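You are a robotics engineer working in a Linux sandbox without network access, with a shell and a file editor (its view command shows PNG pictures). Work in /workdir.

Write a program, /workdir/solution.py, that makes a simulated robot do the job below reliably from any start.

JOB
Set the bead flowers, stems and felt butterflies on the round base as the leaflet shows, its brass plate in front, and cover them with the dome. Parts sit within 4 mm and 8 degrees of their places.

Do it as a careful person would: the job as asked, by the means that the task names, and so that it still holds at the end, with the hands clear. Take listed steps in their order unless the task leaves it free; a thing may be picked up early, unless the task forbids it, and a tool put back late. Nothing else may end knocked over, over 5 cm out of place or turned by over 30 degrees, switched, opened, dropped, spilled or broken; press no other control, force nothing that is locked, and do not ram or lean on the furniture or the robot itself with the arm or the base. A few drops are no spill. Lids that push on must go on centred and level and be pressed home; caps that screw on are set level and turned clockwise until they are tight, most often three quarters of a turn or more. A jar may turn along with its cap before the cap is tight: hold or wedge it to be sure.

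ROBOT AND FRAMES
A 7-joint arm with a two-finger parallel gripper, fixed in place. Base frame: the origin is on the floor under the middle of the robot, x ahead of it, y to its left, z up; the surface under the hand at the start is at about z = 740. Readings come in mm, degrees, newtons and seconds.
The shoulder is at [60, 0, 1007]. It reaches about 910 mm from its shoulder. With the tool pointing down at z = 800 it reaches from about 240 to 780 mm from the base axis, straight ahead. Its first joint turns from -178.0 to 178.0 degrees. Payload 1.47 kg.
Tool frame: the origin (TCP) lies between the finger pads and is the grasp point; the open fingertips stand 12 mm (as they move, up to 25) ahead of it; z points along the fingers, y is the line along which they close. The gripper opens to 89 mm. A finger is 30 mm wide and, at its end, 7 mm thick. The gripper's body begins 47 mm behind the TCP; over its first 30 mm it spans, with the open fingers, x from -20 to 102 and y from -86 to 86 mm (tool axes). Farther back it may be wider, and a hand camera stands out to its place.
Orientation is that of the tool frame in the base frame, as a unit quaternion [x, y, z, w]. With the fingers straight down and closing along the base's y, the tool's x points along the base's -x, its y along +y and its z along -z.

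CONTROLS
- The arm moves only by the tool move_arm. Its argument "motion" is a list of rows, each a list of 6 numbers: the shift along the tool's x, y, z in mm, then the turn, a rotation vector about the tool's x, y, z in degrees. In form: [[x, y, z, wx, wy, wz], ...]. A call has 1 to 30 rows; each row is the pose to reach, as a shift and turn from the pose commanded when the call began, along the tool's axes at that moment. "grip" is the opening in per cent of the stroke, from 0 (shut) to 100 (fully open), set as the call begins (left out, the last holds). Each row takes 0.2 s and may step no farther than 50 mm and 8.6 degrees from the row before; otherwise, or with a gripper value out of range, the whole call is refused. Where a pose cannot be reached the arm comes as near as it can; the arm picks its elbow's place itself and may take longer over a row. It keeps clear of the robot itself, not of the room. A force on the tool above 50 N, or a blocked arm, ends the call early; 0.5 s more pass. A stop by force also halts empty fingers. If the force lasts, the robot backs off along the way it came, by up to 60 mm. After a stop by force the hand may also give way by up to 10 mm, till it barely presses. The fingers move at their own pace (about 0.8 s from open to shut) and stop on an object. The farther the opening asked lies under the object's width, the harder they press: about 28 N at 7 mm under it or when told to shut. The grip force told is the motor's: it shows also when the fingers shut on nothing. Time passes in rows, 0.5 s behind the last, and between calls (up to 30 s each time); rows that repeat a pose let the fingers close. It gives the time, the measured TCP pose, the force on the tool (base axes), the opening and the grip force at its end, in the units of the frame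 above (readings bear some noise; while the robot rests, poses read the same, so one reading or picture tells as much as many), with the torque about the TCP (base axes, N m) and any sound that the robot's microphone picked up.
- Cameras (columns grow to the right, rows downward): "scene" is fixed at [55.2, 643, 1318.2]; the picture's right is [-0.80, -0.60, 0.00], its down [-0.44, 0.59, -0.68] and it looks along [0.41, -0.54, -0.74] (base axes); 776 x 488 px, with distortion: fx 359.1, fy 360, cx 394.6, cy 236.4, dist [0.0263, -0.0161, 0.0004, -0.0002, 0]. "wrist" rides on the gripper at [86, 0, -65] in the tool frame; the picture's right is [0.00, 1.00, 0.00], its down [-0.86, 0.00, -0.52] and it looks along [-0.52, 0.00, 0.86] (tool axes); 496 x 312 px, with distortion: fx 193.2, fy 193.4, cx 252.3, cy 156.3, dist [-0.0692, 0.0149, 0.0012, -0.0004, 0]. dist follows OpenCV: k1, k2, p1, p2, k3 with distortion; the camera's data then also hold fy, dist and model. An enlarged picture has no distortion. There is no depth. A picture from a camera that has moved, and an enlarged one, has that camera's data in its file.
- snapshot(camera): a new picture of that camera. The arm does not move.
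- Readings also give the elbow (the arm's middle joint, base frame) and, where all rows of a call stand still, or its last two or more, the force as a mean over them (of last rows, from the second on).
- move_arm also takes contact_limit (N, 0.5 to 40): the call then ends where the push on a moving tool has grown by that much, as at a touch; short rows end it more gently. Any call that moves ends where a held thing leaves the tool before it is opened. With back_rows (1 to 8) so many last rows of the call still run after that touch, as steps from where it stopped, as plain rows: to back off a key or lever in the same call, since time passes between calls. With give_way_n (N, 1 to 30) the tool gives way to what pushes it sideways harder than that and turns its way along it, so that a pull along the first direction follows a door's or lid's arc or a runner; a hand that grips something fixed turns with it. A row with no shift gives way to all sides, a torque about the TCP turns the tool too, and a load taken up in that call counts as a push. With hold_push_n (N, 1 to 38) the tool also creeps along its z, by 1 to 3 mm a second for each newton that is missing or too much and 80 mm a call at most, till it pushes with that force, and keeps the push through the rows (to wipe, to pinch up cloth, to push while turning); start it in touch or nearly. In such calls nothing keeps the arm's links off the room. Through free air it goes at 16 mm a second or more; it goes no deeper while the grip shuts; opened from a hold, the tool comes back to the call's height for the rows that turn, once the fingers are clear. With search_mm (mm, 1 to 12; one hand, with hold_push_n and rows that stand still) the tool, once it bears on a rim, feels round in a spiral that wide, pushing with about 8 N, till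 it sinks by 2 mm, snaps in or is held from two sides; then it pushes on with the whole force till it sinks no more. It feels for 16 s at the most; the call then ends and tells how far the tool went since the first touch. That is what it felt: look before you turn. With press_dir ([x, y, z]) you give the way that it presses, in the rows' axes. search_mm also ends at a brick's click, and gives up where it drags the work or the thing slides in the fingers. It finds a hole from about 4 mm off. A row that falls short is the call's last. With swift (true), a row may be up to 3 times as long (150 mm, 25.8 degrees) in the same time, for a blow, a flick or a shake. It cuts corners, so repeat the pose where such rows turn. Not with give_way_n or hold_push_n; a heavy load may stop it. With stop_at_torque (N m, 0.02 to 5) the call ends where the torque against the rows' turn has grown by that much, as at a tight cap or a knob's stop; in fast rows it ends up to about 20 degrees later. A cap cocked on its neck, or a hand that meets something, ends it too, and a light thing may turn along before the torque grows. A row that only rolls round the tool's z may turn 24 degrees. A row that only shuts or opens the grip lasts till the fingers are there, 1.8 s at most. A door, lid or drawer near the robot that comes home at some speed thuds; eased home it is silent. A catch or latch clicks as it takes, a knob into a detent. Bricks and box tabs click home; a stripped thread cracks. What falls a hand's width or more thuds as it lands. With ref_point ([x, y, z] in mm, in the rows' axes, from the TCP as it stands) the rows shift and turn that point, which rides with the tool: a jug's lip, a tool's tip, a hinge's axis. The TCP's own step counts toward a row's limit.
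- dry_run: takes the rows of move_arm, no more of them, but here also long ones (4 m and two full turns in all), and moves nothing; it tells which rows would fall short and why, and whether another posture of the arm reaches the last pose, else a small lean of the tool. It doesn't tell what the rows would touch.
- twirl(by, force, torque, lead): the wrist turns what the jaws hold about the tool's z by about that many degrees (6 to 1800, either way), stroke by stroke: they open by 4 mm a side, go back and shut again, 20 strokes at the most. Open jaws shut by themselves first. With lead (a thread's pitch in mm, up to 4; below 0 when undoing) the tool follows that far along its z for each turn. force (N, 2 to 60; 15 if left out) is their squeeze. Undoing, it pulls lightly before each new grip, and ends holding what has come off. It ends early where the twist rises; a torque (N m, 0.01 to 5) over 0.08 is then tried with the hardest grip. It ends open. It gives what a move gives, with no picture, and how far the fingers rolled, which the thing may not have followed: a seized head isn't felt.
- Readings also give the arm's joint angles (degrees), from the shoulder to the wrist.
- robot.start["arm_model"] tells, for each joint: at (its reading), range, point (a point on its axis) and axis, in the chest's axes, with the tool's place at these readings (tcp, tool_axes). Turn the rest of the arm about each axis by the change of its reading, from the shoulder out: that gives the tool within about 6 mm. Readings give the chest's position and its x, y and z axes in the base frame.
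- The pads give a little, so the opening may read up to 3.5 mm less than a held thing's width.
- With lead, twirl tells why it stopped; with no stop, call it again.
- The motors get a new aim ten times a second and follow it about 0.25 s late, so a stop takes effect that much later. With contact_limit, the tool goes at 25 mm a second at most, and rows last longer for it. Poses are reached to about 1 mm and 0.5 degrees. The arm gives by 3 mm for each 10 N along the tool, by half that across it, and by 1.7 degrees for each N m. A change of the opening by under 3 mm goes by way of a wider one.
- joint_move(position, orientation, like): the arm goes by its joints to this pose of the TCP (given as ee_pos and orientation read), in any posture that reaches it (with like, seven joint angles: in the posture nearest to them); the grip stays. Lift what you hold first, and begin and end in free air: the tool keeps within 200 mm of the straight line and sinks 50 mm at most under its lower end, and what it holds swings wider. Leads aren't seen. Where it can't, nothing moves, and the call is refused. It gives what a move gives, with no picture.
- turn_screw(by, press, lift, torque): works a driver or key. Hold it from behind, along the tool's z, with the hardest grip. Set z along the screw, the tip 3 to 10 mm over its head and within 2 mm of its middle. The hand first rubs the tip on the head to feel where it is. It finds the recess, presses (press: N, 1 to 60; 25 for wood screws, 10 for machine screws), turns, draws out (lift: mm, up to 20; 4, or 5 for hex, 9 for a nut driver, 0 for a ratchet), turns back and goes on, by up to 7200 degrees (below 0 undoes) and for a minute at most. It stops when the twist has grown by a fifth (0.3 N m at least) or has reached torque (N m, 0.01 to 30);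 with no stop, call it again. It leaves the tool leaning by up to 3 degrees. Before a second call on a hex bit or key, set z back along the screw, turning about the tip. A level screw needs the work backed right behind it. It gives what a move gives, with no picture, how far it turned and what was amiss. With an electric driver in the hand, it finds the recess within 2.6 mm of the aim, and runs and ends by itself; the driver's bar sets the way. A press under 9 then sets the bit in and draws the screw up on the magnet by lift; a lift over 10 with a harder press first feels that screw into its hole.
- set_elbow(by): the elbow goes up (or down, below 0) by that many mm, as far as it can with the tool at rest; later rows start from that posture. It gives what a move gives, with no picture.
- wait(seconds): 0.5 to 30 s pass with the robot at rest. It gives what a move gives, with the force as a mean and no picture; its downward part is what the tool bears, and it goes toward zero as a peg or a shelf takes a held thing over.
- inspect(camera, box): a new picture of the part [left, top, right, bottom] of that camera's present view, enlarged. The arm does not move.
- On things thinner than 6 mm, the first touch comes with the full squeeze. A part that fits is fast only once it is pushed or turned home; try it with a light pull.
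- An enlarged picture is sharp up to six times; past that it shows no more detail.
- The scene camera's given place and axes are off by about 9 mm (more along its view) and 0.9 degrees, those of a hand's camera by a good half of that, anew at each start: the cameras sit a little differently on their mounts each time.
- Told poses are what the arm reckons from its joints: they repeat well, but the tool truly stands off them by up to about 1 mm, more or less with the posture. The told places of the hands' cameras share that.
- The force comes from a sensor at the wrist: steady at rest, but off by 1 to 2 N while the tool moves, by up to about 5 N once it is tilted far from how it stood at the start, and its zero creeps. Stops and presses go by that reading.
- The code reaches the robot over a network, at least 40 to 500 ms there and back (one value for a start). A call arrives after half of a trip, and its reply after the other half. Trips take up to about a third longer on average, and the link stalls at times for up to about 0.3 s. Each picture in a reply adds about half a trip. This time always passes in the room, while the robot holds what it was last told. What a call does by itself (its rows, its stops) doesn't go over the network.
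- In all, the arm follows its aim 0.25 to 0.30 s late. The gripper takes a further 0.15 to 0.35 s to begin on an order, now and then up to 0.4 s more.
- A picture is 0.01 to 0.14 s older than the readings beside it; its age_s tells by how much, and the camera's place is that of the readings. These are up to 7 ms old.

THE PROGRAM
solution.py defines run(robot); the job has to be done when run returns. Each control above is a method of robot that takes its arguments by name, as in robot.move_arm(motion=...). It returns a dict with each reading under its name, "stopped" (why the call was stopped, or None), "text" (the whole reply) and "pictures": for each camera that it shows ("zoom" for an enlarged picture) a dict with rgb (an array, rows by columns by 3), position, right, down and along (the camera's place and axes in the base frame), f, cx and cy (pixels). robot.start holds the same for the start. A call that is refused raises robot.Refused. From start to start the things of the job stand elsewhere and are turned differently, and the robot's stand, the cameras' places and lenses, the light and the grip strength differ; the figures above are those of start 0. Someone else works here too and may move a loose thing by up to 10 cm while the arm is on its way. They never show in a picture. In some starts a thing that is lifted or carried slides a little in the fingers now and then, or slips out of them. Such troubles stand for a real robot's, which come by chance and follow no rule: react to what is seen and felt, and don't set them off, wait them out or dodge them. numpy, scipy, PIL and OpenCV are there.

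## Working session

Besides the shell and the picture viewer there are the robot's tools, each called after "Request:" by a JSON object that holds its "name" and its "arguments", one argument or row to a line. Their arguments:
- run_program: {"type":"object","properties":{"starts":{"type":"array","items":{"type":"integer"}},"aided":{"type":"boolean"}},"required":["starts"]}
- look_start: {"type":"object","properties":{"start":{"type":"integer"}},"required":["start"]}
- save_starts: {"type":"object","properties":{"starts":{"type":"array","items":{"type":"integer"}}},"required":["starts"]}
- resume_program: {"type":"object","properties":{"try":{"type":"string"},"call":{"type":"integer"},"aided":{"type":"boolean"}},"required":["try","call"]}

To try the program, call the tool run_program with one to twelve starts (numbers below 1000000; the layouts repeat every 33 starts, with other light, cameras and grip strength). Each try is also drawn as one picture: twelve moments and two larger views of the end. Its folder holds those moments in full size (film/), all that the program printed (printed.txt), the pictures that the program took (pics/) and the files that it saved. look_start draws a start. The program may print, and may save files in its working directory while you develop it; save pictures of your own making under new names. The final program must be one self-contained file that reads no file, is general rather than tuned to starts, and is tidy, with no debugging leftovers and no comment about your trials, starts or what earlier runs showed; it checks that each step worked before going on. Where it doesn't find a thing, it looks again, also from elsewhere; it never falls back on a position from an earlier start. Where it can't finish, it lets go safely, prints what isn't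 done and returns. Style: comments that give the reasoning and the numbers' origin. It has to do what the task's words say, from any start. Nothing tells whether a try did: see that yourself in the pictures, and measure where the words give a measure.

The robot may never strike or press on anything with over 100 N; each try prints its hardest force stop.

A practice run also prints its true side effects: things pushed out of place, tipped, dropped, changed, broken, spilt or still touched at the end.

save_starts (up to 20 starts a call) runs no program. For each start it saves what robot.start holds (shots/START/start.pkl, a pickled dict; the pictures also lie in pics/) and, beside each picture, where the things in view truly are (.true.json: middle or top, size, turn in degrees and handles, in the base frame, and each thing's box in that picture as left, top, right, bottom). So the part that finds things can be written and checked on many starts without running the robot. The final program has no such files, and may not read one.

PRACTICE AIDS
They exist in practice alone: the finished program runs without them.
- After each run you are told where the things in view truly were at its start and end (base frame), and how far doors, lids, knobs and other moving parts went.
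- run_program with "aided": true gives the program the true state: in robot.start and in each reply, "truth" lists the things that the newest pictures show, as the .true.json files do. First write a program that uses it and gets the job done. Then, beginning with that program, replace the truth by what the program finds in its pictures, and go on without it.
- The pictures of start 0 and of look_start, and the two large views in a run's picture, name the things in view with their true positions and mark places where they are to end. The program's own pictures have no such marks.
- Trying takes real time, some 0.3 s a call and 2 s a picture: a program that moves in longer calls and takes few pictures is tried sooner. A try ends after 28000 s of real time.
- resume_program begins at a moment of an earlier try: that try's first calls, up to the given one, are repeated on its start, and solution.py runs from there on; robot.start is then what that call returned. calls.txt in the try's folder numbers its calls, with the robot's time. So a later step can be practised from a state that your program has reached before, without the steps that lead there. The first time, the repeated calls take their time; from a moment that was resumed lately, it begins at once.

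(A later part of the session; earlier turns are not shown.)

```bash
cd /workdir && cat src/p1_base.py src/p2_arm.py
```

```text
"""Dome display: flowers, stems and butterflies go on the walnut base, and the dome over them.

Everything is found with the wrist camera. A part is looked at before it is gripped, measured
in the fingers before it is put down, and measured again once it has been let go.
Lengths are in mm, angles in degrees, forces in N.
"""
from collections import namedtuple
from itertools import combinations, permutations, product

import cv2
import numpy as np
from scipy.ndimage import map_coordinates
from scipy.optimize import least_squares
from scipy.spatial.transform import Rotation


class Trouble(Exception):
    """A step did not work out; the text says what was seen or felt."""


# ---------------------------------------------------------------------------------- geometry

UP = np.array([0., 0., 1.])


def vec(*parts):
    return np.hstack(parts).astype(float)


def first(items):
    return items[0]


def ranked(pairs):
    """(score, thing) pairs, the highest score first."""
    return sorted(pairs, key=first, reverse=True)


def norm(v):
    return float(np.linalg.norm(v))


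def unit(v):
    return v / np.maximum(np.linalg.norm(v, axis=-1, keepdims=True), 1e-9)


def wrap(angle):
    return (angle + 180) % 360 - 180


def rot(rotation_vector):
    return Rotation.from_rotvec(rotation_vector, degrees=True).as_matrix()


def rotvec(matrix):
    return Rotation.from_matrix(matrix).as_rotvec(degrees=True)


def trued(matrix):
    """The nearest exact rotation; rounding errors would else grow with each product."""
    return Rotation.from_matrix(matrix).as_matrix()


def rz(angle):
    return rot([0, 0, angle])


def heading(angle):
    return rz(angle)[:, 0]


def bearing(v):
    return float(np.degrees(np.arctan2(v[1], v[0])))


def ring(radius, z=0., n=24):
    a = np.arange(n) * 2 * np.pi / n
    return np.c_[radius * np.cos(a), radius * np.sin(a), np.full(n, z)]


class Pose(namedtuple('Pose', 'p R')):
    """Place and axes of a frame; a @ b is b, given in a's frame, in the frame that a is given in."""

    def __matmul__(self, other):
        return Pose(self.p + self.R @ other.p, self.R @ other.R)

    def inverse(self):
        return Pose(-self.R.T @ self.p, self.R.T)

    def at(self, points):
        return np.asarray(points, float) @ self.R.T + self.p

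    def shifted(self, by):
        return Pose(self.p + by, self.R)

    def turned(self, turn, point):
        """After the turn (a matrix) about a point."""
        return Pose(point + turn @ (self.p - point), turn @ self.R)

    def raised_to(self, z):
        return Pose(vec(self.p[:2], z), self.R)

    @property
    def yaw(self):
        """Turn about the vertical of a frame that stands about upright."""
        return bearing([self.R[0, 0] + self.R[1, 1], self.R[1, 0] - self.R[0, 1]])

    @property
    def tilt(self):
        return float(np.degrees(np.arccos(np.clip(self.R[2, 2], -1, 1))))


def tool_axes(yaw, lean=0.):
    """Fingers down, the camera looking toward the bearing yaw, the fingers leaning that way too."""
    return rz(yaw) @ rot([0, -lean, 0]) @ np.diag([-1., 1., -1.])


def tool_yaw(axes):
    return bearing(axes[:, 1]) - 90


def tool_lean(axes):
    return bearing([-axes[2, 2], axes[:, 2] @ heading(tool_yaw(axes))])


def fingertip(opening):
    """The fingers swing on 55 mm links: their tips are 12 mm ahead of the TCP when open, 25 at most."""
    return 55 * np.sqrt(1 - ((opening / 2 - 9) / 55) ** 2) - 30


# ---------------------------------------------------------------------------------- camera

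# The wrist camera's told place in the tool frame (columns: right, down, along).
MOUNT = Pose(vec(86.35, 0, -65.25), trued([[0, -.85599, -.517], [1, 0, 0], [0, -.517, .85599]]))


class View:
    """A picture with its camera. mount_error (3 shifts, 3 turns) corrects the camera's told pose."""

    def __init__(self, picture, mount_error=(0,) * 6, gains=(1, 1, 1)):
        self.rgb = picture['rgb'].astype(np.float32) * np.float32(gains)
        self.smooth = cv2.GaussianBlur(self.rgb, (0, 0), .8)
        self.maps = {}
        self.f = vec(picture['f'], picture.get('fy') or picture['f'])
        self.centre = vec(picture['cx'], picture['cy'])
        self.dist = picture.get('dist')
        self.size = vec(self.rgb.shape[1::-1])
        axes = np.stack([picture[k] for k in ('right', 'down', 'along')], 1)
        self.told = Pose(vec(picture['position']), trued(axes))
        self.tool = self.told @ MOUNT.inverse()
        self.correct(mount_error)

    def correct(self, mount_error):
        self.eye = self.told @ Pose(vec(mount_error[:3]), rot(mount_error[3:6]))
        return self

    def depth(self, points):
        return (points - self.eye.p) @ self.eye.R[:, 2]

    def project(self, points):
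        q = (points - self.eye.p) @ self.eye.R
        z = np.maximum(q[..., 2], 1.)
        x, y = np.clip(q[..., 0] / z, -3, 3), np.clip(q[..., 1] / z, -3, 3)
        if self.dist is not None:
            k1, k2, p1, p2, k3 = self.dist
            r = np.minimum(x * x + y * y, 3.)
            g = 1 + r * (k1 + r * (k2 + r * k3))
            x, y = (x * g + 2 * p1 * x * y + p2 * (r + 2 * x * x),
                    y * g + p1 * (r + 2 * y * y) + 2 * p2 * x * y)
        return np.stack([x, y], -1) * self.f + self.centre

    def inside(self, pixels, margin=2):
        return ((pixels >= margin) & (pixels <= self.size - 1 - margin)).all(-1)

    def sample(self, image, pixels):
        """Values of an image of this view at an (n, m, 2) array of pixels; 0 off the picture."""
        return cv2.remap(image, pixels.astype(np.float32), None, cv2.INTER_LINEAR)


def grid(centre, half, step):
    """Level square of points around centre, as a (rows, columns, 3) array; x grows with the column."""
    g = np.arange(-int(half / step), int(half / step) + 1) * float(step)
    x, y = np.meshgrid(g, g)
    return np.stack([x, y, 0 * x], -1) + centre



# ---------------------------------------------------------------------------------- arm

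# From the arm model: the shoulder's place, the stretched length from there to the wrist joint,
# and the way from the wrist joint to the TCP across and along the tool.
SHOULDER = vec(60, 0, 1007)
ARM_LENGTH, WRIST_ACROSS, WRIST_ALONG = 649., 76., 247.
OPEN = 88.8
FELL_SHORT = 'it fell short'


def outward(point):
    return bearing(point - SHOULDER)


def posture(pose):
    """Distance from shoulder to wrist joint, and the last joint's angle, with the elbow straight up."""
    along = pose.R[:, 2]
    flange = pose.p - WRIST_ALONG * along - SHOULDER
    # Over the table the forearm points outward and some 25 degrees down.
    forearm = unit(flange * [1, 1, 0]) - .45 * UP
    across = unit(forearm - (forearm @ along) * along)
    roll = -bearing([across @ pose.R[:, 0], across @ pose.R[:, 1]])
    return norm(flange - WRIST_ACROSS * across), roll


def reachable(pose):
    """Keeps 12 mm off the stretched arm, and as far out as the task's 240 mm for the folded one."""
    return 200 < posture(pose)[0] < ARM_LENGTH - 12 and norm(pose.p[:2]) > 250


def reachable_at_all(point):
    return 230 < norm(point[:2]) and norm((point - SHOULDER)[:2]) < 880


def drawn_in(pose):
    """The pose, brought toward the robot as far as the arm's length asks."""
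    for _ in range(8):
        pose = pose.shifted(-heading(outward(pose.p)) * max(posture(pose)[0] - (ARM_LENGTH - 13), 0))
    return pose


def erect(pose):
    """The pose without a strong lean, at which a swinging hand may point along the forearm and flip the wrist over."""
    lean = tool_lean(pose.R)
    return pose if abs(lean) < 37 else Pose(pose.p, tool_axes(tool_yaw(pose.R), 20 * np.sign(lean)))


class Arm:
    """Moves in the base frame, the grip in mm, and pictures with a corrected camera."""

    def __init__(self, robot):
        self.robot = robot
        self.lens = robot.start['pictures']['wrist']
        self.mount_error = np.zeros(6)
        self.gains = np.ones(3)
        self.most_roll = 190
        self._read(robot.start)

    def _read(self, reply, aim=None):
        self.opening = reply['gripper_width']
        self.force, self.torque = vec(reply['contact_force']), vec(reply['wrist_torque'])
        self.roll = reply['joint angles'][6]
        self.pose = Pose(vec(reply['ee_pos']), Rotation.from_quat(reply['orientation']).as_matrix())
        # Rows count from the commanded pose, so an aim that was reached beats the noisy reading.
        if aim and self.near(aim, 2):
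            self.pose = aim
        return reply['stopped']

    def _call(self, control, aim=None, **arguments):
        try:
            return self._read(getattr(self.robot, control)(**arguments), aim)
        except self.robot.Refused as refusal:
            raise Trouble(f'the arm refused a move: {refusal}') from None

    def near(self, pose, mm):
        return norm(pose.p - self.pose.p) < mm and norm(rotvec(pose.R.T @ self.pose.R)) < .6 * mm

    def send(self, poses, opening=None, **options):
        """One call with a row for each pose. Returns why it was stopped, or None."""
        back = self.pose.inverse()
        rows = [vec(q.p, rotvec(q.R)).tolist() for q in (back @ pose for pose in poses)]
        if opening is not None:
            options['grip'] = float(np.clip(100 * opening / OPEN, 0, 100))
        return self._call('move_arm', poses[-1], motion=rows, **options)

    def _swing(self, start, goal):
        """Turn about the vertical from start to goal, the way round that the last joint allows.

        The joint ends at 175 degrees; the arm makes up some 20 more by moving its elbow aside.
        Small moves may be made in touch with things, so they never go the long way round.
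        """
        turn = wrap(tool_yaw(goal.R) - tool_yaw(start.R))
        now = self.roll + wrap(posture(start)[1] - self.roll)
        about = now - turn + wrap(outward(goal.p) - outward(start.p))
        then = about + wrap(posture(goal)[1] - about)
        small = abs(turn) < 10 and norm(goal.p - start.p) < 120
        return turn + 360 * np.sign(then) * (abs(then) > self.most_roll and not small)

    def way(self, start, goal, speed=160., turn_rate=35.):
        """The rows of a straight move, cut into calls that each start and end softly."""
        swing = self._swing(start, goal)
        stops = [start, erect(start), erect(goal), goal]
        if abs(swing) > 30 and (stops[1] is not start or stops[2] is not goal):
            return [rows for a, b in zip(stops, stops[1:]) if a is not b for rows in self.way(a, b, speed, turn_rate)]
        rest = rotvec(start.R.T @ rz(-swing) @ goal.R)
        angle = abs(swing) + norm(rest)
        # A row takes 0.2 s; one call takes 30 rows, two of which go to the soft start and end.
        rows = max(norm(goal.p - start.p) / (.2 * speed), angle / (.2 * turn_rate), 1)
        calls = int(np.ceil(max(rows / 26, angle / 170)))
        n = int(np.ceil(rows / calls)) + 2
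        steps = np.minimum(np.minimum(np.arange(n), np.arange(n)[::-1]) * .34 + .33, 1) if n > 3 else np.ones(2)
        return [[drawn_in(Pose(start.p + s * (goal.p - start.p), rz(s * swing) @ start.R @ rot(s * rest)))
                 for s in (call + np.cumsum(steps) / steps.sum()) / calls] for call in range(calls)]

    def go(self, goal, speed=160., **options):
        """Straight move. Returns why it ended early, or None."""
        for poses in self.way(self.pose, goal, speed):
            stopped = self.send(poses, **options)
            if not stopped and not self.near(poses[-1], 4):
                self.rest()
                stopped = None if self.near(poses[-1], 4) else FELL_SHORT
                if stopped and abs(self.roll) > 173:
                    self.most_roll = 180  # the elbow does not make up enough in this posture
            if stopped:
                return stopped
        return None

    def move(self, goal, **options):
        """A move that has to arrive."""
        stopped = self.go(goal, **options)
        if stopped:
            raise Trouble(f'a move ended early ({stopped})')

    def unfold(self, goal):
        """Goes by the joints, into the posture with the elbow up and the wrist unflipped."""
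        self._call('joint_move', position=goal.p.tolist(), orientation=Rotation.from_matrix(goal.R).as_quat().tolist(),
                   like=[outward(goal.p), 15, 0, 95, 0, 80, posture(goal)[1]])

    def grip(self, opening):
        """Opening 0 squeezes with the full force."""
        self.send([self.pose], opening)

    def rest(self):
        self._call('wait', self.pose, seconds=.5)

    def _view(self, picture):
        view = View(picture, self.mount_error, self.gains)
        # The camera's told pose is steadier than the TCP's. But each move misses anew by some 0.3 mm,
        # so only a part of this miss tells of the commanded pose.
        off, share = self.pose.inverse() @ view.tool, .35 if self.near(view.tool, 2) else 1
        self.pose = self.pose @ Pose(share * off.p, rot(share * rotvec(off.R)))
        return view

    def snapshot(self):
        return self._view(self.robot.snapshot(camera='wrist')['pictures']['wrist'])

    def zoom(self, point, half):
        """Enlarged picture that shows half mm above and below the point."""
        eye = self.pose @ MOUNT
        wide = View(dict(self.lens, position=eye.p, right=eye.R[:, 0], down=eye.R[:, 1], along=eye.R[:, 2]),
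                    self.mount_error)
        share = np.clip(2 * wide.f[1] * half / max(wide.depth(point), 1) / wide.size[1], 1 / 6, 1)
        reach = share * wide.size / 2
        middle = np.clip(wide.project(point), reach, wide.size - reach)
        box = [int(round(x)) for x in vec(middle - reach, middle + reach)]
        return self._view(self.robot.inspect(camera='wrist', box=box)['pictures']['zoom'])
```

```bash
cd /workdir && cat src/p3a_base.py src/p3b_shapes.py
```

```text
# ---------------------------------------------------------------------------------- the base's holes

# Heights and sizes, measured in calibrated pictures. The base's frame has its origin in the middle
# of the platform, x to the right and y to the back; the brass plate lies at -y.
BOARD_Z, BASE_Z, HOLE_DEPTH, LEDGE_DROP = 750., 780., 16., 8.
HOLES = dict(red=(0, -53), yellow=(-50, 35), pink=(50, 35), short=(36, -18), medium=(-36, -18), long=(0, 22))
HOLES = {name: vec(place, 0) for name, place in HOLES.items()}


def disc(step, outer, inner=0., reach=None):
    """Averaging kernel over a disc or ring, for maps with that step."""
    r = np.linalg.norm(grid(0, reach or outer, step), axis=-1)
    mask = ((r >= inner) & (r <= outer)).astype(np.float32)
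    return mask / mask.sum()


def peaks(score, apart, count, least):
    """Cells of the highest local maxima, best first."""
    tops = (score >= cv2.dilate(score, np.ones((2 * apart + 1,) * 2, np.uint8))) & (score > least)
    return sorted(zip(*np.nonzero(tops)), key=lambda cell: -score[cell])[:count]


def brown_discs(view):
    """Where the base may be, as (score, point): discs of its size that are redder than all round them.

    Only differences of log(red / blue) count, so the camera's colour cast drops out.
    """
    step = 4
    points = grid(vec(300, 0, BASE_Z - LEDGE_DROP), 950, step)
    pixels = view.project(points)
    seen = (view.inside(pixels) & (view.depth(points) > 50)).astype(np.float32)
    smooth = cv2.blur(view.rgb, (3, 3)) + 6
    redness = view.sample(np.log(smooth[..., 0] / smooth[..., 2]), pixels) * seen

    def mean(kernel):
        share = cv2.filter2D(seen, -1, kernel)
        return np.where(share > .4, cv2.filter2D(redness, -1, kernel) / np.maximum(share, .4), np.nan)

    around = grid(0, 130, step)
    sector = np.floor(np.arctan2(around[..., 1], around[..., 0]) / np.pi * 4) % 8
    drops = []
    for k in range(8):
        inner, outer = (disc(step, *radii, reach=130) * (sector == k) for radii in ((92, 50), (130, 108)))
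        drops.append(mean(inner / inner.sum()) - mean(outer / outer.sum()))
    # The worst two sectors are left out, since a finger or the board's frame may lie there.
    score = np.sort(np.nan_to_num(drops), axis=0)[2:5].mean(0).astype(np.float32)
    return [(score[cell], vec(points[cell][:2], BASE_Z)) for cell in peaks(score, 25, 3, .06)]


def hole_map(view, centre, half):
    """Level points around centre, and how much each looks like a dark hole in a bright brass ring."""
    step = .5
    points = grid(centre, half, step)
    pixels = view.project(points)
    light = np.log(view.sample(view.rgb[..., :2].mean(-1), pixels) + 8)
    score = cv2.filter2D(light, -1, disc(step, 4.6, 3.6, 5) - disc(step, 2.5, 0, 5))
    return points, score * cv2.erode(view.inside(pixels).astype(np.uint8), np.ones((21, 21), np.uint8))


def hole_centre(view, point):
    """Fits a circle to the step from the dark hole to its ring, along 32 rays."""
    light = cv2.GaussianBlur(view.rgb[..., :2].mean(-1), (0, 0), .6)
    rays, radii = ring(1, n=32), np.arange(1.5, 4.6, .05)
    for _ in range(2):
        pixels = view.project(point + rays[:, None] * radii[:, None])
        profiles = map_coordinates(light, [pixels[..., 1], pixels[..., 0]], mode='nearest')
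        edge = radii[np.gradient(profiles, axis=1).argmax(1)]
        circle = least_squares(lambda x: rays[:, :2] @ x[:2] + x[2] - edge, [0, 0, 3.1], loss='cauchy', f_scale=.15)
        point = point + vec(circle.x[:2], 0)
    return point


def match_holes(view, centre, slack):
    """The empty base's pose and its holes by name, from one picture; None without five holes in pattern."""
    points, score = hole_map(view, centre, 65 + slack)
    found = np.array([points[cell] for cell in peaks(score, 10, 12, .2)]).reshape(-1, 3)
    pattern, best = np.array(list(HOLES.values())), None
    for a, b in permutations(found, 2):
        for p, q in combinations(pattern, 2):
            if abs(norm(a - b) / norm(p - q) - 1) < .07:
                turn = rz(bearing(b - a) - bearing(q - p))
                pose = Pose((a + b) / 2 - turn @ (p + q) / 2, turn)
                gaps = np.linalg.norm(pose.at(pattern)[:, None] - found, axis=2)
                misfit = np.minimum(gaps.min(1), 4).sum()
                if (gaps.min(1) < 4).sum() >= 5 and (best is None or misfit < best[0]):
                    best = misfit, pose, gaps
    if best is None:
        return None
    return best[1], {name: hole_centre(view, found[gaps.argmin()])
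                     for name, gaps in zip(HOLES, best[2]) if gaps.min() < 4}


def calibrate(sightings, base):
    """The camera's mount error and the base's pose that explain the holes' pixels in all views.

    sightings are (view, hole's name, pixel). The task gives the mount's error as some 5 mm and 0.5 degrees.
    """
    def misfit(x):
        pose, rest = Pose(x[6:9], rz(x[9])), [x[:3] / 5, x[3:6] / .5, x[8:9] - BASE_Z]
        for view, name, pixel in sightings:
            point = pose.at(HOLES[name])
            rest.append((view.correct(x[:6]).project(point) - pixel) * view.depth(point) / view.f / .2)
        return np.concatenate(rest)

    fit = least_squares(misfit, vec(np.zeros(6), base.p, base.yaw), loss='soft_l1')
    return fit.x[:6], Pose(fit.x[6:9], rz(fit.x[9])), .2 * float(np.median(np.abs(fit.fun[7:])))


# ---------------------------------------------------------------------------------- shapes

# Hue, its half width, least and most saturation of each material, with the grey felt as white point.
COLOURS = {
    'red': (-4, 13, .33, 2), 'pink': (-29, 17, .27, 2), 'yellow': (49, 10, .42, 2), 'green': (130, 45, .28, 2),
    'blue': (-148, 30, .26, 2), 'purple': (-75, 30, .19, 2), 'orange': (37, 22, .5, 2),
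    'blue patch': (-161, 13, .24, .6), 'purple patch': (-57, 17, .17, .46), 'orange patch': (51, 12, .42, 2),
    'brass': (39, 14, .48, 2), 'walnut': (21, 9, .13, .6), 'felt': (0, 360, -1, .16)}


def likeness(view, colour):
    """Picture of how much each pixel is of that colour. Only its differences count, 1 being a full step."""
    if colour not in view.maps:
        hue, saturation, value = cv2.split(cv2.cvtColor(view.smooth, cv2.COLOR_RGB2HSV))
        saturation = saturation * value / (value + 5)  # the grain in dark places is no colour
        if colour in ('white', 'black'):
            like = np.log2(value + 5) * (1.5 if colour == 'white' else -1) - 4 * saturation
        else:
            middle, half, least, most = COLOURS[colour]
            margins = (half - np.abs(wrap(hue - middle))) / 8, (saturation - least) / .14, (most - saturation) / .14
            like = np.clip(np.minimum.reduce(margins) + .5, 0, 1)
        view.maps[colour] = like.astype(np.float32)
    return view.maps[colour]


# A shape is a list of convex pieces. band is how far a piece's colour reaches in from its outline, samples
# how many places of the outline are looked at, and of two pieces that with the nearer anchor hides the other.
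# trust weighs its edges in a fit (at 0 it only hides others), and what lies under the height sunk is not seen.
Piece = namedtuple('Piece', 'points colour band samples anchor trust sunk')


def piece(points, colour, band, samples, anchor=None, trust=1.):
    points = np.concatenate(points)
    return Piece(points, colour, band, samples, points.mean(0) if anchor is None else anchor, trust, -np.inf)


def placed(shape, pose, trust):
    return [one._replace(points=pose.at(one.points), anchor=pose.at(one.anchor), trust=trust) for one in shape]


def turned(profile, colour, band, samples, **more):
    """Piece that is round about the z axis, from (radius, height) pairs."""
    return piece([ring(radius, z, 36 if radius > 8 else 20) for radius, z in profile], colour, band, samples, **more)


def flower_shape(colour):
    """Origin at the pin's foot."""
    return [turned([(6, 16), (14.6, 20), (14.6, 25), (8.5, 30), (1.5, 32)], colour, 3, 60),
            turned([(2.3, 0), (2.9, .6), (2.9, 16)], 'brass', 1.5, 50)]


def stem_shape(length, bead):
    """Origin at the foot."""
    return [turned([(2.3, 0), (2.9, .6), (2.9, length - 23)], 'brass', 1.5, 70),
            turned([(5.2, length - 23), (6.7, length - 20), (6.7, length - 14), (5.7, length - 11.5)], bead, 2, 24,
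                   trust=1. if bead == 'green' else .5),
            turned([(2.9, length - 11.5), (2.9, length - .8), (2.1, length)], 'brass', 1.5, 24)]


# Outlines in the wing's plane, which rises by 27 degrees: (out from the body, toward the head).
WINGS = ([(3.5, 3), (5, .5), (10, -.8), (16, -1), (22, .3), (27, 3.5), (31, 9), (33.5, 15), (34, 20), (32.5, 22.8),
          (29, 23.8), (24, 22.8), (17, 19), (10, 13), (5, 7.5)],
         [(3.3, -2), (8, -1), (15, -2), (22, -4), (26, -7.5), (27.8, -12), (27.5, -17), (25, -21), (20, -23),
          (14, -22), (8, -17), (4, -10)])
PATCHES = ([(10.1, 5.6), (13.1, 4.4), (17.6, 4.3), (21.4, 5.2), (23.8, 7.2), (25.5, 10.2), (26.2, 14.5), (25.2, 16.8),
            (22.3, 17.3), (18.7, 16), (14.5, 12.4), (10.9, 8.3)],
           [(8.1, -6.3), (10.5, -5.8), (16.2, -7.2), (19.4, -8.4), (20.8, -11), (20.8, -15), (19.3, -17.6),
            (16.5, -18.3), (13, -16.8), (10, -13.4), (8.2, -9)])


def butterfly_shape(colour):
    """Origin in the socket's mouth, the head toward y."""
    pieces = [turned([(5.7, 0), (6.8, 2), (6.8, 9), (6, 11)], 'brass', 1.5, 40),
              piece([ring(r, y, 12)[:, [0, 2, 1]] + 17.7 * UP for r, y in ((1.5, -17), (4.7, -9), (4.7, 9), (2.8, 16))],
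                    'black', 1.5, 16, trust=.3)]
    for side in (1, -1):
        out, up = vec(side * .891, 0, .454), vec(-side * .454, 0, .891)
        for wing, patch in zip(WINGS, PATCHES):
            wing, patch = (np.array(flat) @ [out, [0, 1, 0]] + 19.65 * UP for flat in (wing, patch))
            pieces += [piece([wing - .6 * up, wing - 3.2 * up], colour, 5, 16, anchor=wing.mean(0), trust=.3),
                       piece([patch], colour + ' patch', 1.5, 20, anchor=wing.mean(0) + .1 * up)]
    return pieces


# The dome is known by its knob; the origin is in the middle of the glass's rim.
KNOB = [turned([(10.5, 140.5), (13.9, 146), (13.9, 157), (12.7, 161)], 'walnut', 3, 60)]
# The board's felt, and the base's rim, brass plate and holes. The first two are less exact marks than the holes.
FELT = [piece([[(x, y, 0) for x in (-362, 362) for y in (-157, 157)]], 'felt', 6, 160)]
RIM = [turned([(98, -30), (100, -28), (100, -10), (98, -8)], 'walnut', 5, 90, anchor=-500 * UP, trust=.03)]
PLATE = [piece([[(x, y, .3) for x in (-18, 18) for y in (-79, -71)]], 'brass', 2, 30, trust=.1)]
HOLE = [turned([(3.1, 0)], 'black', 1.5, 16)]

SEEN = .3  # support from which a thing counts as seen; other things of its colour reach about that
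Outline = namedtuple('Outline', 'piece points pixels normals scale')


def outlines(shape, pose, view):
    """The visible outline of each piece: points of the shape, their pixels, outward normals and pixels per mm."""
    found, covers = [], []
    for one in sorted(shape, key=lambda one: norm(pose.at(one.anchor) - view.eye.p)):
        corners = view.project(pose.at(one.points))
        loop = cv2.convexHull(corners.astype(np.float32), returnPoints=False)[:, 0]
        if len(loop) < 3:
            continue
        sides = corners[np.roll(loop, -1)] - corners[loop]
        normals = unit(sides[:, ::-1] * [1, -1])
        if one.trust:
            # Half the samples go by length and half by corner, so that the ends of a thin rod count too.
            lengths = np.linalg.norm(sides, axis=1)
            lengths = lengths / lengths.sum() + 1 / len(loop)
            along = (np.arange(one.samples) + .5) / one.samples * lengths.sum()
            side = np.searchsorted(np.cumsum(lengths), along)
            share = ((np.cumsum(lengths)[side] - along) / lengths[side])[:, None]
            points = share * one.points[loop[side]] + (1 - share) * one.points[np.roll(loop, -1)[side]]
            world = pose.at(points)
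            pixels, scale = view.project(world), view.f[0] / np.maximum(view.depth(world), 1)
            free = view.inside(pixels, 3) & (view.depth(world) > 30) & (points[:, 2] > one.sunk)
            for starts, outward in covers:
                free &= ((pixels[:, None] - starts) * outward).sum(-1).max(1) > .4 * scale
            if free.any():
                found.append(Outline(one, points[free], pixels[free], normals[side][free], scale[free]))
        covers.append((corners[loop], normals))
    return found


def across(line, offsets):
    """Pixels along the outline's normals, at offsets in mm: (points, offsets, 2)."""
    return line.pixels[:, None] + line.normals[:, None] * (line.scale[:, None] * offsets)[..., None]


def supports(shape, pose, view, shifts):
    """Share of the shape's outline, 0 to 1, at which the picture steps from the piece's colour to another.

    There is one value for each of the (n, 2) shifts of the outline, in pixels.
    """
    total, count = np.zeros(len(shifts)), 0
    for line in outlines(shape, pose, view):
        depths = np.array([-1, -.5, .5, 1]) * max(line.piece.band, 2 / line.scale.mean())
        probes = across(line, depths).reshape(-1, 2) + shifts[:, None]
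        values = view.sample(likeness(view, line.piece.colour), probes).reshape(len(shifts), -1, 4)
        total += np.clip(values @ [.5, .5, -.5, -.5], -.3, 1).sum(1)
        count += len(line.points)
    # A shape that is mostly off the picture must not score by the little that shows.
    return total / max(count, .3 * sum(one.samples for one in shape if one.trust))


def support(shape, pose, view):
    return float(supports(shape, pose, view, np.zeros((1, 2)))[0])


def edges(shape, pose, view, reach):
    """Seeks the true outline within reach mm of the shape's: points, their pixels, normals per mm and weights."""
    found = []
    for line in outlines(shape, pose, view):
        pitch = max(.5 / line.scale.mean(), reach / 30)
        band, span = max(int(line.piece.band / pitch), 3), max(int(reach / pitch), 3)
        offsets = np.arange(-span - band, span + band + 1) * pitch
        probes = across(line, offsets)
        sums = np.cumsum(view.sample(likeness(view, line.piece.colour), probes), axis=1)
        step = np.clip((2 * sums[:, band:-band] - sums[:, :-2 * band] - sums[:, 2 * band:]) / band, 0, 1)
        # The colour's step picks the edge; the steepest change of light places it, without the colour's bias.
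        slope = np.linalg.norm(np.gradient(view.sample(view.smooth, probes), axis=1), axis=2)[:, band:-band]
        offsets = offsets[band:-band]
        merit = step ** 2 * (slope + .3 * slope.max(1, keepdims=True)) * np.exp(-.5 * (offsets / offsets[-1]) ** 2)
        best = merit.argmax(1)
        near = merit ** 3 * (np.abs(np.arange(len(offsets)) - best[:, None]) <= 2)
        offset = near @ offsets / (near.sum(1) + 1e-12)
        weight = np.clip(2 * step[np.arange(len(best)), best] - .3, 0, 1) * line.piece.trust
        found.append((line.points, line.pixels + line.normals * (offset * line.scale)[:, None],
                      line.normals / line.scale[:, None], weight))
    return [np.concatenate(column) for column in zip(*found)]


def fit(shape, pose, views, slack, reach=4., frame=None):
    """The pose near the given one at which the shape's outline lies on the edges in the views.

    slack is the doubt in the given pose: three shifts and three turns in frame (by default the base
    frame's axes at the shape's origin). The search narrows from reach mm to 1.
    """
    frame = frame or Pose(pose.p, np.eye(3))
    local, slack = frame.inverse() @ pose, np.maximum(vec(slack), 1e-3)

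    def moved(x):
        return frame @ Pose(x[:3], rot(x[3:6])) @ local

    x = np.zeros(7)  # the last is by how much blur and thresholds swell the outline
    prior = np.diag(1 / vec(slack, .2) ** 2)
    for width in np.geomspace(reach, 1, 3 + int(2 * np.log2(reach))):
        seen = [(view, *columns) for view in views if (columns := edges(shape, moved(x), view, width))]
        if not seen:
            break

        def misfit(y):
            place = moved(y)
            return np.concatenate([((view.project(place.at(points)) - pixels) * normals).sum(1) + y[6]
                                   for view, points, pixels, normals, _ in seen])

        errors = misfit(x)
        slopes = np.stack([(misfit(x + .01 * unit_step) - errors) / .01 for unit_step in np.eye(7)], 1)
        trust, change = np.concatenate([weights for *_, weights in seen]), np.zeros(7)
        for _ in range(6):
            # Neighbouring edges err alike, so each counts as if it were good to 0.6 mm only.
            weights = trust / (1 + ((errors + slopes @ change) / (.3 * width)) ** 2) / .6 ** 2
            change = -np.linalg.solve(slopes.T * weights @ slopes + prior, slopes.T @ (weights * errors) + prior @ x)
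        x = x + change
    return Pose(moved(x).p, trued(moved(x).R))


def best_shift(shape, pose, view, half):
    """(support, pose) after the best level shift by up to half mm."""
    moves, middle = grid(0, half, max(half / 6, 1)).reshape(-1, 3), pose.at(shape[0].points.mean(0))
    scores = supports(shape, pose, view, view.project(middle + moves) - view.project(middle))
    return scores.max(), pose.shifted(moves[scores.argmax()])


def triangulate(points, poses, views):
    """The one pose that shows the points in each view where that view's own pose shows them."""
    def moved(x):
        return Pose(poses[0].p + x[:3], rot(x[3:]) @ poses[0].R)

    def misfit(x):
        # The weak pull toward the first pose settles a round part's turn about its own axis.
        return np.concatenate([x / 30] + [(view.project(moved(x).at(points)) - view.project(pose.at(points))).ravel()
                                          for pose, view in zip(poses, views)])

    return moved(least_squares(misfit, np.zeros(6)).x)
```

```bash
cd /workdir && cat src/p3c_search.py src/p3d_room.py src/p4a_grips.py
```

```text
# ---------------------------------------------------------------------------------- the things of the job

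STEM_LENGTHS = dict(short=51.5, medium=75.5, long=99.5)
SOCKET_DEPTH = 11.
UPRIGHT = np.eye(3)

# The ways in which a fallen part can rest, as turns from upright: the faces of its hull that hold its middle.
FALLEN = dict(flower=[(56, 0, 0), (90, 0, 0), (180, 0, 0)], stem=[(87, 0, 0)], dome=[],
              butterfly=[(59, 0, 0), (-61, 0, 0), (0, 52, 0), (0, -52, 0), (180, 0, 0)])


class Part:
    """A thing to be set. Its colour is centred on the point spot and covers about radius mm round it."""

    def __init__(self, name, kind, shape, colour, spot, radius, stem=None):
        self.name, self.kind, self.shape, self.colour, self.stem = name, kind, shape, colour, stem
        self.spot, self.radius = spot * UP, radius
        self.points = np.concatenate([one.points for one in shape])
        self.has_pin = kind in ('flower', 'stem')
        self.pose = None  # where it was last seen
        self.failed = []  # the tool's poses at grips that came to nothing
        self.pushed = np.zeros(3)  # the way in which it was last pushed
        self.tries, self.done = 0, False
        # Points on its surface, at most some 12 mm apart, and boxes round it: both for keeping clear.
        if kind == 'dome':
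            glass = [(91, z) for z in range(0, 101, 12)] + [(86, 112), (76, 122), (64, 129), (50, 133), (35, 135)]
            self.body = np.concatenate([self.points[::3]] + [ring(r, z, 48) for r, z in glass])
        else:
            self.body = np.concatenate([self.points[::2]] + [ring(2.9, z, 4) for z in np.arange(0, spot, 6)])
        clouds = [self.body] if kind == 'dome' else [one.points for one in shape]
        self.boxes = np.array([(cloud.min(0), cloud.max(0)) for cloud in clouds])

    def __str__(self):
        return 'the dome' if self.kind == 'dome' else f'the {self.name} {self.kind}'

    def shape_at(self, pose):
        """A pin that stands may have its foot hidden in a hole."""
        if self.has_pin and pose.tilt < 25:
            return [one._replace(sunk=HOLE_DEPTH + .5) for one in self.shape]
        return self.shape

    def support(self, pose, view):
        return support(self.shape_at(pose), pose, view)

    def fit(self, pose, views, shift, tilt, reach=4.):
        """Fits about the spot. Of the turns, that about the own axis is only told for a butterfly."""
        spin = tilt * (self.kind == 'butterfly')
        if self.kind in ('dome', 'flower') and pose.tilt < 15:
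            # These right themselves, and their round heads tell no tilt.
            pose, tilt = Pose(pose.at(self.spot) - self.spot, UPRIGHT), 0
        frame = Pose(pose.at(self.spot), pose.R)
        return fit(self.shape_at(pose), pose, views, (shift, shift, shift, tilt, tilt, spin), reach, frame)

    def align(self, pose, view, half, yaws):
        """(support, pose) after the best of these turns about the vertical and level shifts by up to half mm."""
        if self.kind != 'butterfly' and not 15 < pose.tilt < 165:
            yaws = [0]
        spot, shape = pose.at(self.spot), self.shape_at(pose)
        return max((best_shift(shape, pose.turned(rz(yaw), spot), view, half) for yaw in yaws), key=first)

    def settle(self, pose, view):
        """(support, pose) after a fit to one view, which keeps the spot's height since it cannot tell distance."""
        tilt = 3 * (self.kind != 'dome')
        pose = fit(self.shape_at(pose), pose, [view], (4, 4, 0, tilt, tilt, 8), 4, Pose(pose.at(self.spot), UPRIGHT))
        return self.support(pose, view), pose


def leaflet_parts():
    """The parts in the order of the leaflet's steps 2 to 7."""
    flowers = [Part(name, 'flower', flower_shape(name), name, 25, 14) for name in ('red', 'yellow', 'pink')]
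    stems = [Part(name, 'stem', stem_shape(length, bead), bead, length - 17, 6)
             for (name, length), bead in zip(STEM_LENGTHS.items(), ('green', 'white', 'black'))]
    butterflies = [Part(name, 'butterfly', butterfly_shape(name), name, 26, 24, stem)
                   for name, stem in zip(('orange', 'blue', 'purple'), stems)]
    return flowers + stems + butterflies + [Part('dome', 'dome', KNOB, 'walnut', 152, 13)]


def find_board(view, base):
    """Pose of the felt, with y pointing away from the robot: the best of all rectangles near the base."""
    step, best = 5, (0, None)
    points = grid(vec(base.p[:2], BOARD_Z), 650, step)
    pixels = view.project(points)
    felt = (view.sample(likeness(view, 'felt'), pixels) - .5) * view.inside(pixels)
    around, out = grid(0, 420, step), bearing(base.p - SHOULDER)
    for yaw in np.arange(out - 180, out, 3):
        beyond = (np.abs(around @ rz(yaw))[..., :2] - FELT[0].points.max(0)[:2]).max(-1)
        border = -np.sign(beyond) * (np.abs(beyond) < 25)
        score = cv2.filter2D(felt.astype(np.float32), -1, border / np.abs(border).sum())
        cell = np.unravel_index(score.argmax(), score.shape)
        if score[cell] > best[0]:
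            best = score[cell], Pose(points[cell], rz(yaw))
    return best[1] and fit(FELT, best[1], [view], (20, 20, 0, 0, 0, 4), reach=16)


def blobs(view, part, centre, half, room):
    """Points at centre's height, behind which the picture shows a patch of the part's colour and size."""
    step, radius = 2, part.radius
    points = grid(centre, half, step)
    pixels = view.project(points)
    seen = view.inside(pixels) & (view.depth(points) > 40) & room.on_table(points)
    like = cv2.filter2D(view.sample(likeness(view, part.colour), pixels), -1, disc(step, radius))
    # A patch stands out from both sides in every direction, which a mere edge does not.
    beside = [np.roll(like, cells, (0, 1)) for cells in np.rint(ring((2 * radius + 3) / step, n=8)[:, :2]).astype(int)]
    score = (like - np.sort(beside, axis=0)[4:7].mean(0)) * seen
    # Black and white patches are many, so more of them are followed up.
    return [points[cell] for cell in peaks(score, radius // step + 3, 12 if part.kind == 'stem' else 4, .06)]


def resting(part, axes, eye, point, room):
    """The poses with these axes in which the part rests on something, its spot on the line from eye through point."""
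    def at(height):
        return Pose(eye + (point - eye) * (height + lift[2] - eye[2]) / (point[2] - eye[2]) - lift, axes)

    lift, fallen = axes @ part.spot, axes[2, 2] < .99
    for floor in (room.base.p[2], room.felt):
        if fallen:
            height = floor - (part.points @ axes[2]).min()
        elif floor > room.felt:
            height = floor - HOLE_DEPTH * part.has_pin - LEDGE_DROP * (part.kind == 'dome')
        else:
            height = floor + PEG_HEIGHT * (part.kind == 'butterfly')
        if norm((at(height).at(part.spot) - room.base.p)[:2]) < 90:
            break
    # What has fallen may also have come to lie on a rack or on another part.
    raised = [at(height + up) for up in (16, 32) if fallen]
    return [at(height)] + [pose for pose in raised if room.bears(pose.at(part.spot))]


def search(part, views, centre, half, room):
    """Poses, standing or fallen, in which the views seem to show the part: (support, pose), best first."""
    stances = [UPRIGHT] + [rot(turn) for turn in FALLEN[part.kind]]
    yaws, guesses = range(0, 360, 6 if part.kind == 'stem' else 12), []
    for view in views:
        for blob in blobs(view, part, vec(centre[:2], room.felt + .7 * part.spot[2]), half, room):
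            guesses += [(*part.align(pose, view, .6 * part.radius, yaws), view)
                        for axes in stances for pose in resting(part, axes, view.eye.p, blob, room)]
    found = [part.settle(pose, view) for _, pose, view in ranked(guesses)[:10]]
    # From above, a fallen part may look much like a standing one; standing is the likelier.
    return ranked((score * (1 if pose.tilt < 15 else .9), pose) for score, pose in found)


def rethink(part, pose, views, room):
    """Of all the ways in which the part may lie with its spot about where the pose has it, the best borne out.

    One view often fits two stances, such as a flower's from above and below. Several views also tell the
    height, and so rule out the stances that would reach into the floor.
    """
    def merit(pose, half):
        seen = np.mean([best_shift(part.shape_at(pose), pose, view, half)[0] for view in views])
        return seen - max(room.sunk(part, pose) - 2 - half, 0) / 10

    spot, guesses = pose.at(part.spot), []
    for turn in [(0, 0, 0)] + FALLEN[part.kind]:
        yaws = range(0, 360 if turn[0] % 180 or part.kind == 'butterfly' else 1, 6 if part.kind == 'stem' else 12)
        poses = [Pose(spot - axes @ part.spot, axes) for axes in (rz(yaw) @ rot(turn) for yaw in yaws)]
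        guesses += ranked((merit(guess, 3), guess) for guess in poses)[:2]
    if part.kind == 'butterfly':
        # Its socket may have been matched, and yet not its turn about that.
        guesses += ranked((merit(guess, 3), guess) for guess in (pose @ Pose(0 * UP, rz(spin)) for spin in range(0, 360, 12)))[:2]
    elif part.kind == 'stem':
        # The bare rod looks the same end for end, and a black bead is much like a shadow.
        guess = pose.turned(rz(180), pose.at((part.spot - 6 * UP) / 2))
        guesses.append((merit(guess, 3), guess))
    fits = [part.fit(part.fit(guess, views, 3, 8, 5), views, 2, 3) for _, guess in ranked(guesses)[:4]]
    return ranked([(merit(pose, 0) + .04, pose)] + [(merit(other, 0), other) for other in fits])[0][1]


# ---------------------------------------------------------------------------------- clearance

def hand_boxes(opening):
    """The hand's half at y > 0 as boxes (low corner, high corner) in the tool frame.

    The task gives the fingers and the first 30 mm of the body; the rib on a finger's back, the second box,
    and the rest are read off the pictures.
    """
    tip, side = fingertip(opening), opening / 2
    return np.array([[(-15, side, tip - 42), (15, side + 8, tip)],
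                     [(-6, side, tip - 42), (6, side + 15.5, tip - 7.5)],
                     [(-19, side - 6, -47), (19, side + 35, tip - 42)],
                     [(-21, 0, -80), (21, side + 42, -46)],
                     [(21, 0, -85), (105, 20, -44)],
                     [(-45, 0, -100), (60, 58, -80)],
                     [(-80, 0, -290), (60, 58, -100)]])


def finger_shape(opening):
    """The fingers in the tool frame, as pieces that hide whatever else is in the picture."""
    return [piece([np.array(list(product(*box.T))) * [1, side, 1]], 'black', 0, 0, anchor=MOUNT.p, trust=0)
            for box in hand_boxes(opening)[:3] for side in (1, -1)]


def way_out(tool):
    """The steepest direction along which the fingers pass what is between them."""
    return unit(UP - tool.R[2, 1] * tool.R[:, 1])


def gap(boxes, points):
    """Least distance from the points to the boxes; below 0 inside."""
    beyond = np.maximum(boxes[:, :1] - points, points - boxes[:, 1:])
    return float((np.linalg.norm(np.maximum(beyond, 0), axis=2) + np.minimum(beyond.max(2), 0)).min(initial=99))


def hand_gap(tool, opening, points):
    points = tool.inverse().at(points[np.linalg.norm(points - tool.p, axis=1) < 320])
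    points[:, 1] = np.abs(points[:, 1])
    return gap(hand_boxes(opening), points)


def hand_face(*openings):
    """Points on those faces of the hand's boxes that look toward the fingertips, at each of these openings."""
    boxes = np.concatenate([hand_boxes(opening) for opening in openings])
    shares = np.array(list(product(np.linspace(0, 1, 5), (0, 1), [1])))
    half = (boxes[:, :1] + shares * (boxes[:, 1:] - boxes[:, :1])).reshape(-1, 3)
    return np.r_[half, half * [1, -1, 1]]


# In the board's frame, measured in pictures. The leaflet is 420 mm wide, stands 178 mm behind the middle and up
# to 100 mm aside, and leans back by 30 degrees. The pegs hold a butterfly's mouth 14 mm over the felt.
LEAFLET = np.array([(x, 172 + .55 * z, z) for x in range(-320, 321, 20) for z in range(0, 261, 20)], float)
PEGS = np.array([(x, y, z) for x, y in ((-175, 105), (-230, 0), (-290, 105)) for z in (5, 12, 19, 25)], float)
PEG_HEIGHT, RACK_HEIGHT, BOARD_THICKNESS = 14., 16., 10.


class Room:
    """Tells how far the hand, and what it holds, stays from the other things as they were last seen."""

    def __init__(self, board, base, others):
        self.from_board, self.base, self.felt = board.inverse(), base, base.p[2] - (BASE_Z - BOARD_Z)
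        self.points = np.concatenate([board.at(LEAFLET), board.at(PEGS)]
                                     + [part.pose.at(part.body) for part in others if part.pose])

    def on_table(self, points):
        """Tells the points over the board or the table round it, short of the leaflet."""
        x, y, _ = np.moveaxis(self.from_board.at(points), -1, 0)
        return (np.abs(x) < 520) & (-290 < y) & (y < 190)

    def floor(self, points):
        """Height of what lies under the points: the base's platform or ledge, a rack, the table or the felt."""
        radius = np.linalg.norm((points - self.base.p)[:, :2], axis=1)
        x, y, _ = self.from_board.at(points).T
        rack = (np.abs(y + 95) < 12.5) & ((np.abs(x + 205) < 67.5) | (np.abs(x - 215) < 77.5))
        places = [radius < 87, radius < 102, rack, (np.abs(x) > 372) | (np.abs(y) > 167)]
        heights = [self.base.p[2], self.base.p[2] - LEDGE_DROP, self.felt + RACK_HEIGHT, self.felt - BOARD_THICKNESS]
        return np.select(places, heights, self.felt)

    def headroom(self, points):
        return float((points[:, 2] - self.floor(points)).min())

    def sunk(self, part, pose):
        """How far the part would reach into the floor. Racks and edges are left out, since a pin may be in or by them."""
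        points = pose.at(part.body)
        lowest = points[points[:, 2].argmin()]
        in_hole = part.has_pin and any(norm((lowest - self.base.at(hole))[:2]) < 8 for hole in HOLES.values())
        return self.floor(lowest + ring(16)).min() - HOLE_DEPTH * (in_hole and pose.tilt < 25) - lowest[2]

    def bears(self, spot):
        """Whether something that stands up from the felt lies close under the spot."""
        around = spot + np.r_[ring(10), ring(25)]
        tops = np.r_[self.points, np.c_[around[:, :2], self.floor(around)]]
        below = spot[2] - tops[:, 2]
        return bool(((np.linalg.norm((tops - spot)[:, :2], axis=1) < 26) & (0 < below) & (below < 25)
                     & (tops[:, 2] > self.felt + 5)).any())

    def open_round(self, spot):
        """How far from the spot, up to 100 mm, nothing stands and the floor stays level."""
        level = self.floor(spot[None])[0]
        uneven = [radius for radius in range(10, 100, 10) if (self.floor(spot + ring(radius, n=48)) != level).any()]
        return min(np.linalg.norm((self.points - spot)[:, :2], axis=1).min(), *uneven, 100)

    def hand_headroom(self, tool, *openings):
        return self.headroom(tool.at(hand_face(*openings)))

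    def hand_gap(self, tool, opening):
        return hand_gap(tool, opening, self.points)

    def part_gap(self, part, pose):
        return gap(part.boxes, pose.inverse().at(self.points[np.linalg.norm(self.points - pose.p, axis=1) < 230]))

    def hides(self, eye, point):
        """Whether something stands in the line of sight, other than right by the point."""
        sight = unit(eye - point)
        along = (self.points - point) @ sight
        aside = np.linalg.norm(np.cross(self.points - point, sight), axis=1)
        return bool(((along > 10) & (along < norm(eye - point)) & (aside < 12)).any())

    def price(self, tool, opening, rise, shut=None, short=0.):
        """Price of working at a pose that the hand comes down to from rise mm above; infinite if it cannot.

        The fingers shut there to the width shut, and the hand may stay short mm above the pose.
        """
        if not (reachable(tool) and reachable(tool.shifted(rise * UP))):
            return np.inf
        lacking = max(.8 - self.hand_headroom(tool, opening, shut or opening), 0)
        if lacking > short:
            return np.inf
        least = min(self.hand_gap(tool.shifted(up * way_out(tool)), opening) for up in (lacking, 20, 45, 80))
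        if least < 1:
            return np.inf
        # Room to spare counts up to 15 mm. The last joint is kept off its ends, and the hand is kept
        # from pointing along the forearm, where the wrist has to swing round.
        return (12 / min(least, 15) + lacking / 5 + max(abs(posture(tool)[1]) - 150, 0) / 30
                + 15 * max(tool.R[:, 2] @ heading(outward(tool.p)) - .45, 0))


# ---------------------------------------------------------------------------------- grips

class Hold(namedtuple('Hold', 'point width depth offset lean spins')):
    """A way to hold a part.

    It tells where the pads touch the part (its own frame), how wide it is there, how far the fingertips reach
    past that point, where on the pad's width that lies, the lean that suits best, and the turns about the
    part's axis in which it can be held so (None: any).
    """

    @property
    def opening(self):
        """How wide the fingers come in; narrowly at a bare rod, which is only taken where room is short."""
        return self.width + (16 if self.width > 10 else 9)


def holds_of(part):
    """The first is the one by which the part is set; the others only serve to fetch it when it has fallen."""
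    if part.kind == 'butterfly':
        # By the fore wings' tips, near the pads' front edge so that they pass the long stem; the lean lets the
        # camera see the socket from behind. Then by the hind wings' tips, along either wing, and by the socket.
        return [Hold(vec(0, 19.5, 32), 61.5, 7.5, -7, 22, (90, 270)), Hold(vec(0, -13, 30.5), 50.5, 5, 0, 0, (90, 270)),
                *(Hold(vec(x, .4, 29), 46.8, 9, 0, 0, (0, 180)) for x in (22.5, -22.5)),
                Hold(5.5 * UP, 13.6, 4, 0, 0, (0, 90, 180, 270))]
    if part.kind == 'stem':
        # By the bead, or anywhere along the rod so that the pads stay off the bead.
        return [Hold(part.spot, 13.4, 5, 0, 0, None),
                *(Hold(z * UP, 5.8, 3, 0, 0, None) for z in np.arange(part.spot[2] - 23, 5, -25))]
    # At a lean, a flower's head leaves its pin in view.
    return [Hold(22.5 * UP, 30.8, 4.7, 0, 12, None) if part.kind == 'flower' else Hold(151 * UP, 28, 8, 0, 0, None)]


# A grip: its price so far, the hold, the tool's pose in the part's frame, and the tool's lean against the part.
Grip = namedtuple('Grip', 'price hold tool lean')
# Leaning back, the hand has room down to -60 degrees; leaning forward, its camera soon meets the floor.
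LEANS = np.arange(-60, 37, 6)


def grips_of(part, pose):
    """The grips for a part at that pose, the most ordinary first.

    The closing line is about level, except at a butterfly, which may lie askew to all of its holds.
    """
    found, standing = [], pose.tilt < 15
    for rank, hold in enumerate(holds_of(part)):
        level = bearing(pose.R[2]) if 15 < pose.tilt < 165 else -pose.yaw
        for spin in hold.spins or level + np.arange(0, 360, 15):
            axes = pose.R @ tool_axes(spin)
            if abs(axes[2, 1]) > (.7 if hold.spins else .3):
                continue
            # Near the pad's corner a part can be reached at a slant, though it lies on the floor.
            pads = [(hold.offset, hold.depth), (6, hold.depth), (-6, hold.depth), (10.5, 3), (-10.5, 3)]
            for lean, (offset, depth) in product(hold.lean % 6 * standing + LEANS, pads[:1 if standing else 5]):
                own = wrap(lean - tool_lean(axes))
                turn = tool_axes(spin, own)
                tool = Pose(hold.point - turn @ vec(offset, 0, fingertip(hold.width) - depth), turn)
                price = abs(lean - hold.lean * standing) / 30 + abs(offset - hold.offset) / 8 + 5 * abs(axes[2, 1])
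                price += 3 * (standing and hold.spins is not None and spin != 90) + 2 * (part.has_pin and rank > 0)
                found.append(Grip(price, hold, tool, own))
    return sorted(found, key=first)


def laid(part, tool, held, opening):
    """(price, axes) of the stance in which the held part is best put down, after a change of the hand's lean.

    A butterfly and the dome stand; a pin would topple, so it is laid on its side. Where the hand reaches
    lower than the part, the part has to fall the rest.
    """
    wanted, face, options = FALLEN[part.kind][0][0] if part.has_pin else 0, hand_face(opening), []
    for lean in np.arange(-60, 31, 2):
        hand = Pose(tool.p, tool_axes(tool_yaw(tool.R), lean))
        pose = hand @ held
        fall = max(pose.at(part.body)[:, 2].min() - hand.at(face)[:, 2].min(), 0)
        options.append((abs(pose.tilt - wanted) / 6 + fall / 5, pose))
    price, pose = min(options, key=first)
    return price, rz(pose.yaw) if pose.tilt < 20 and not part.has_pin else pose.R
```

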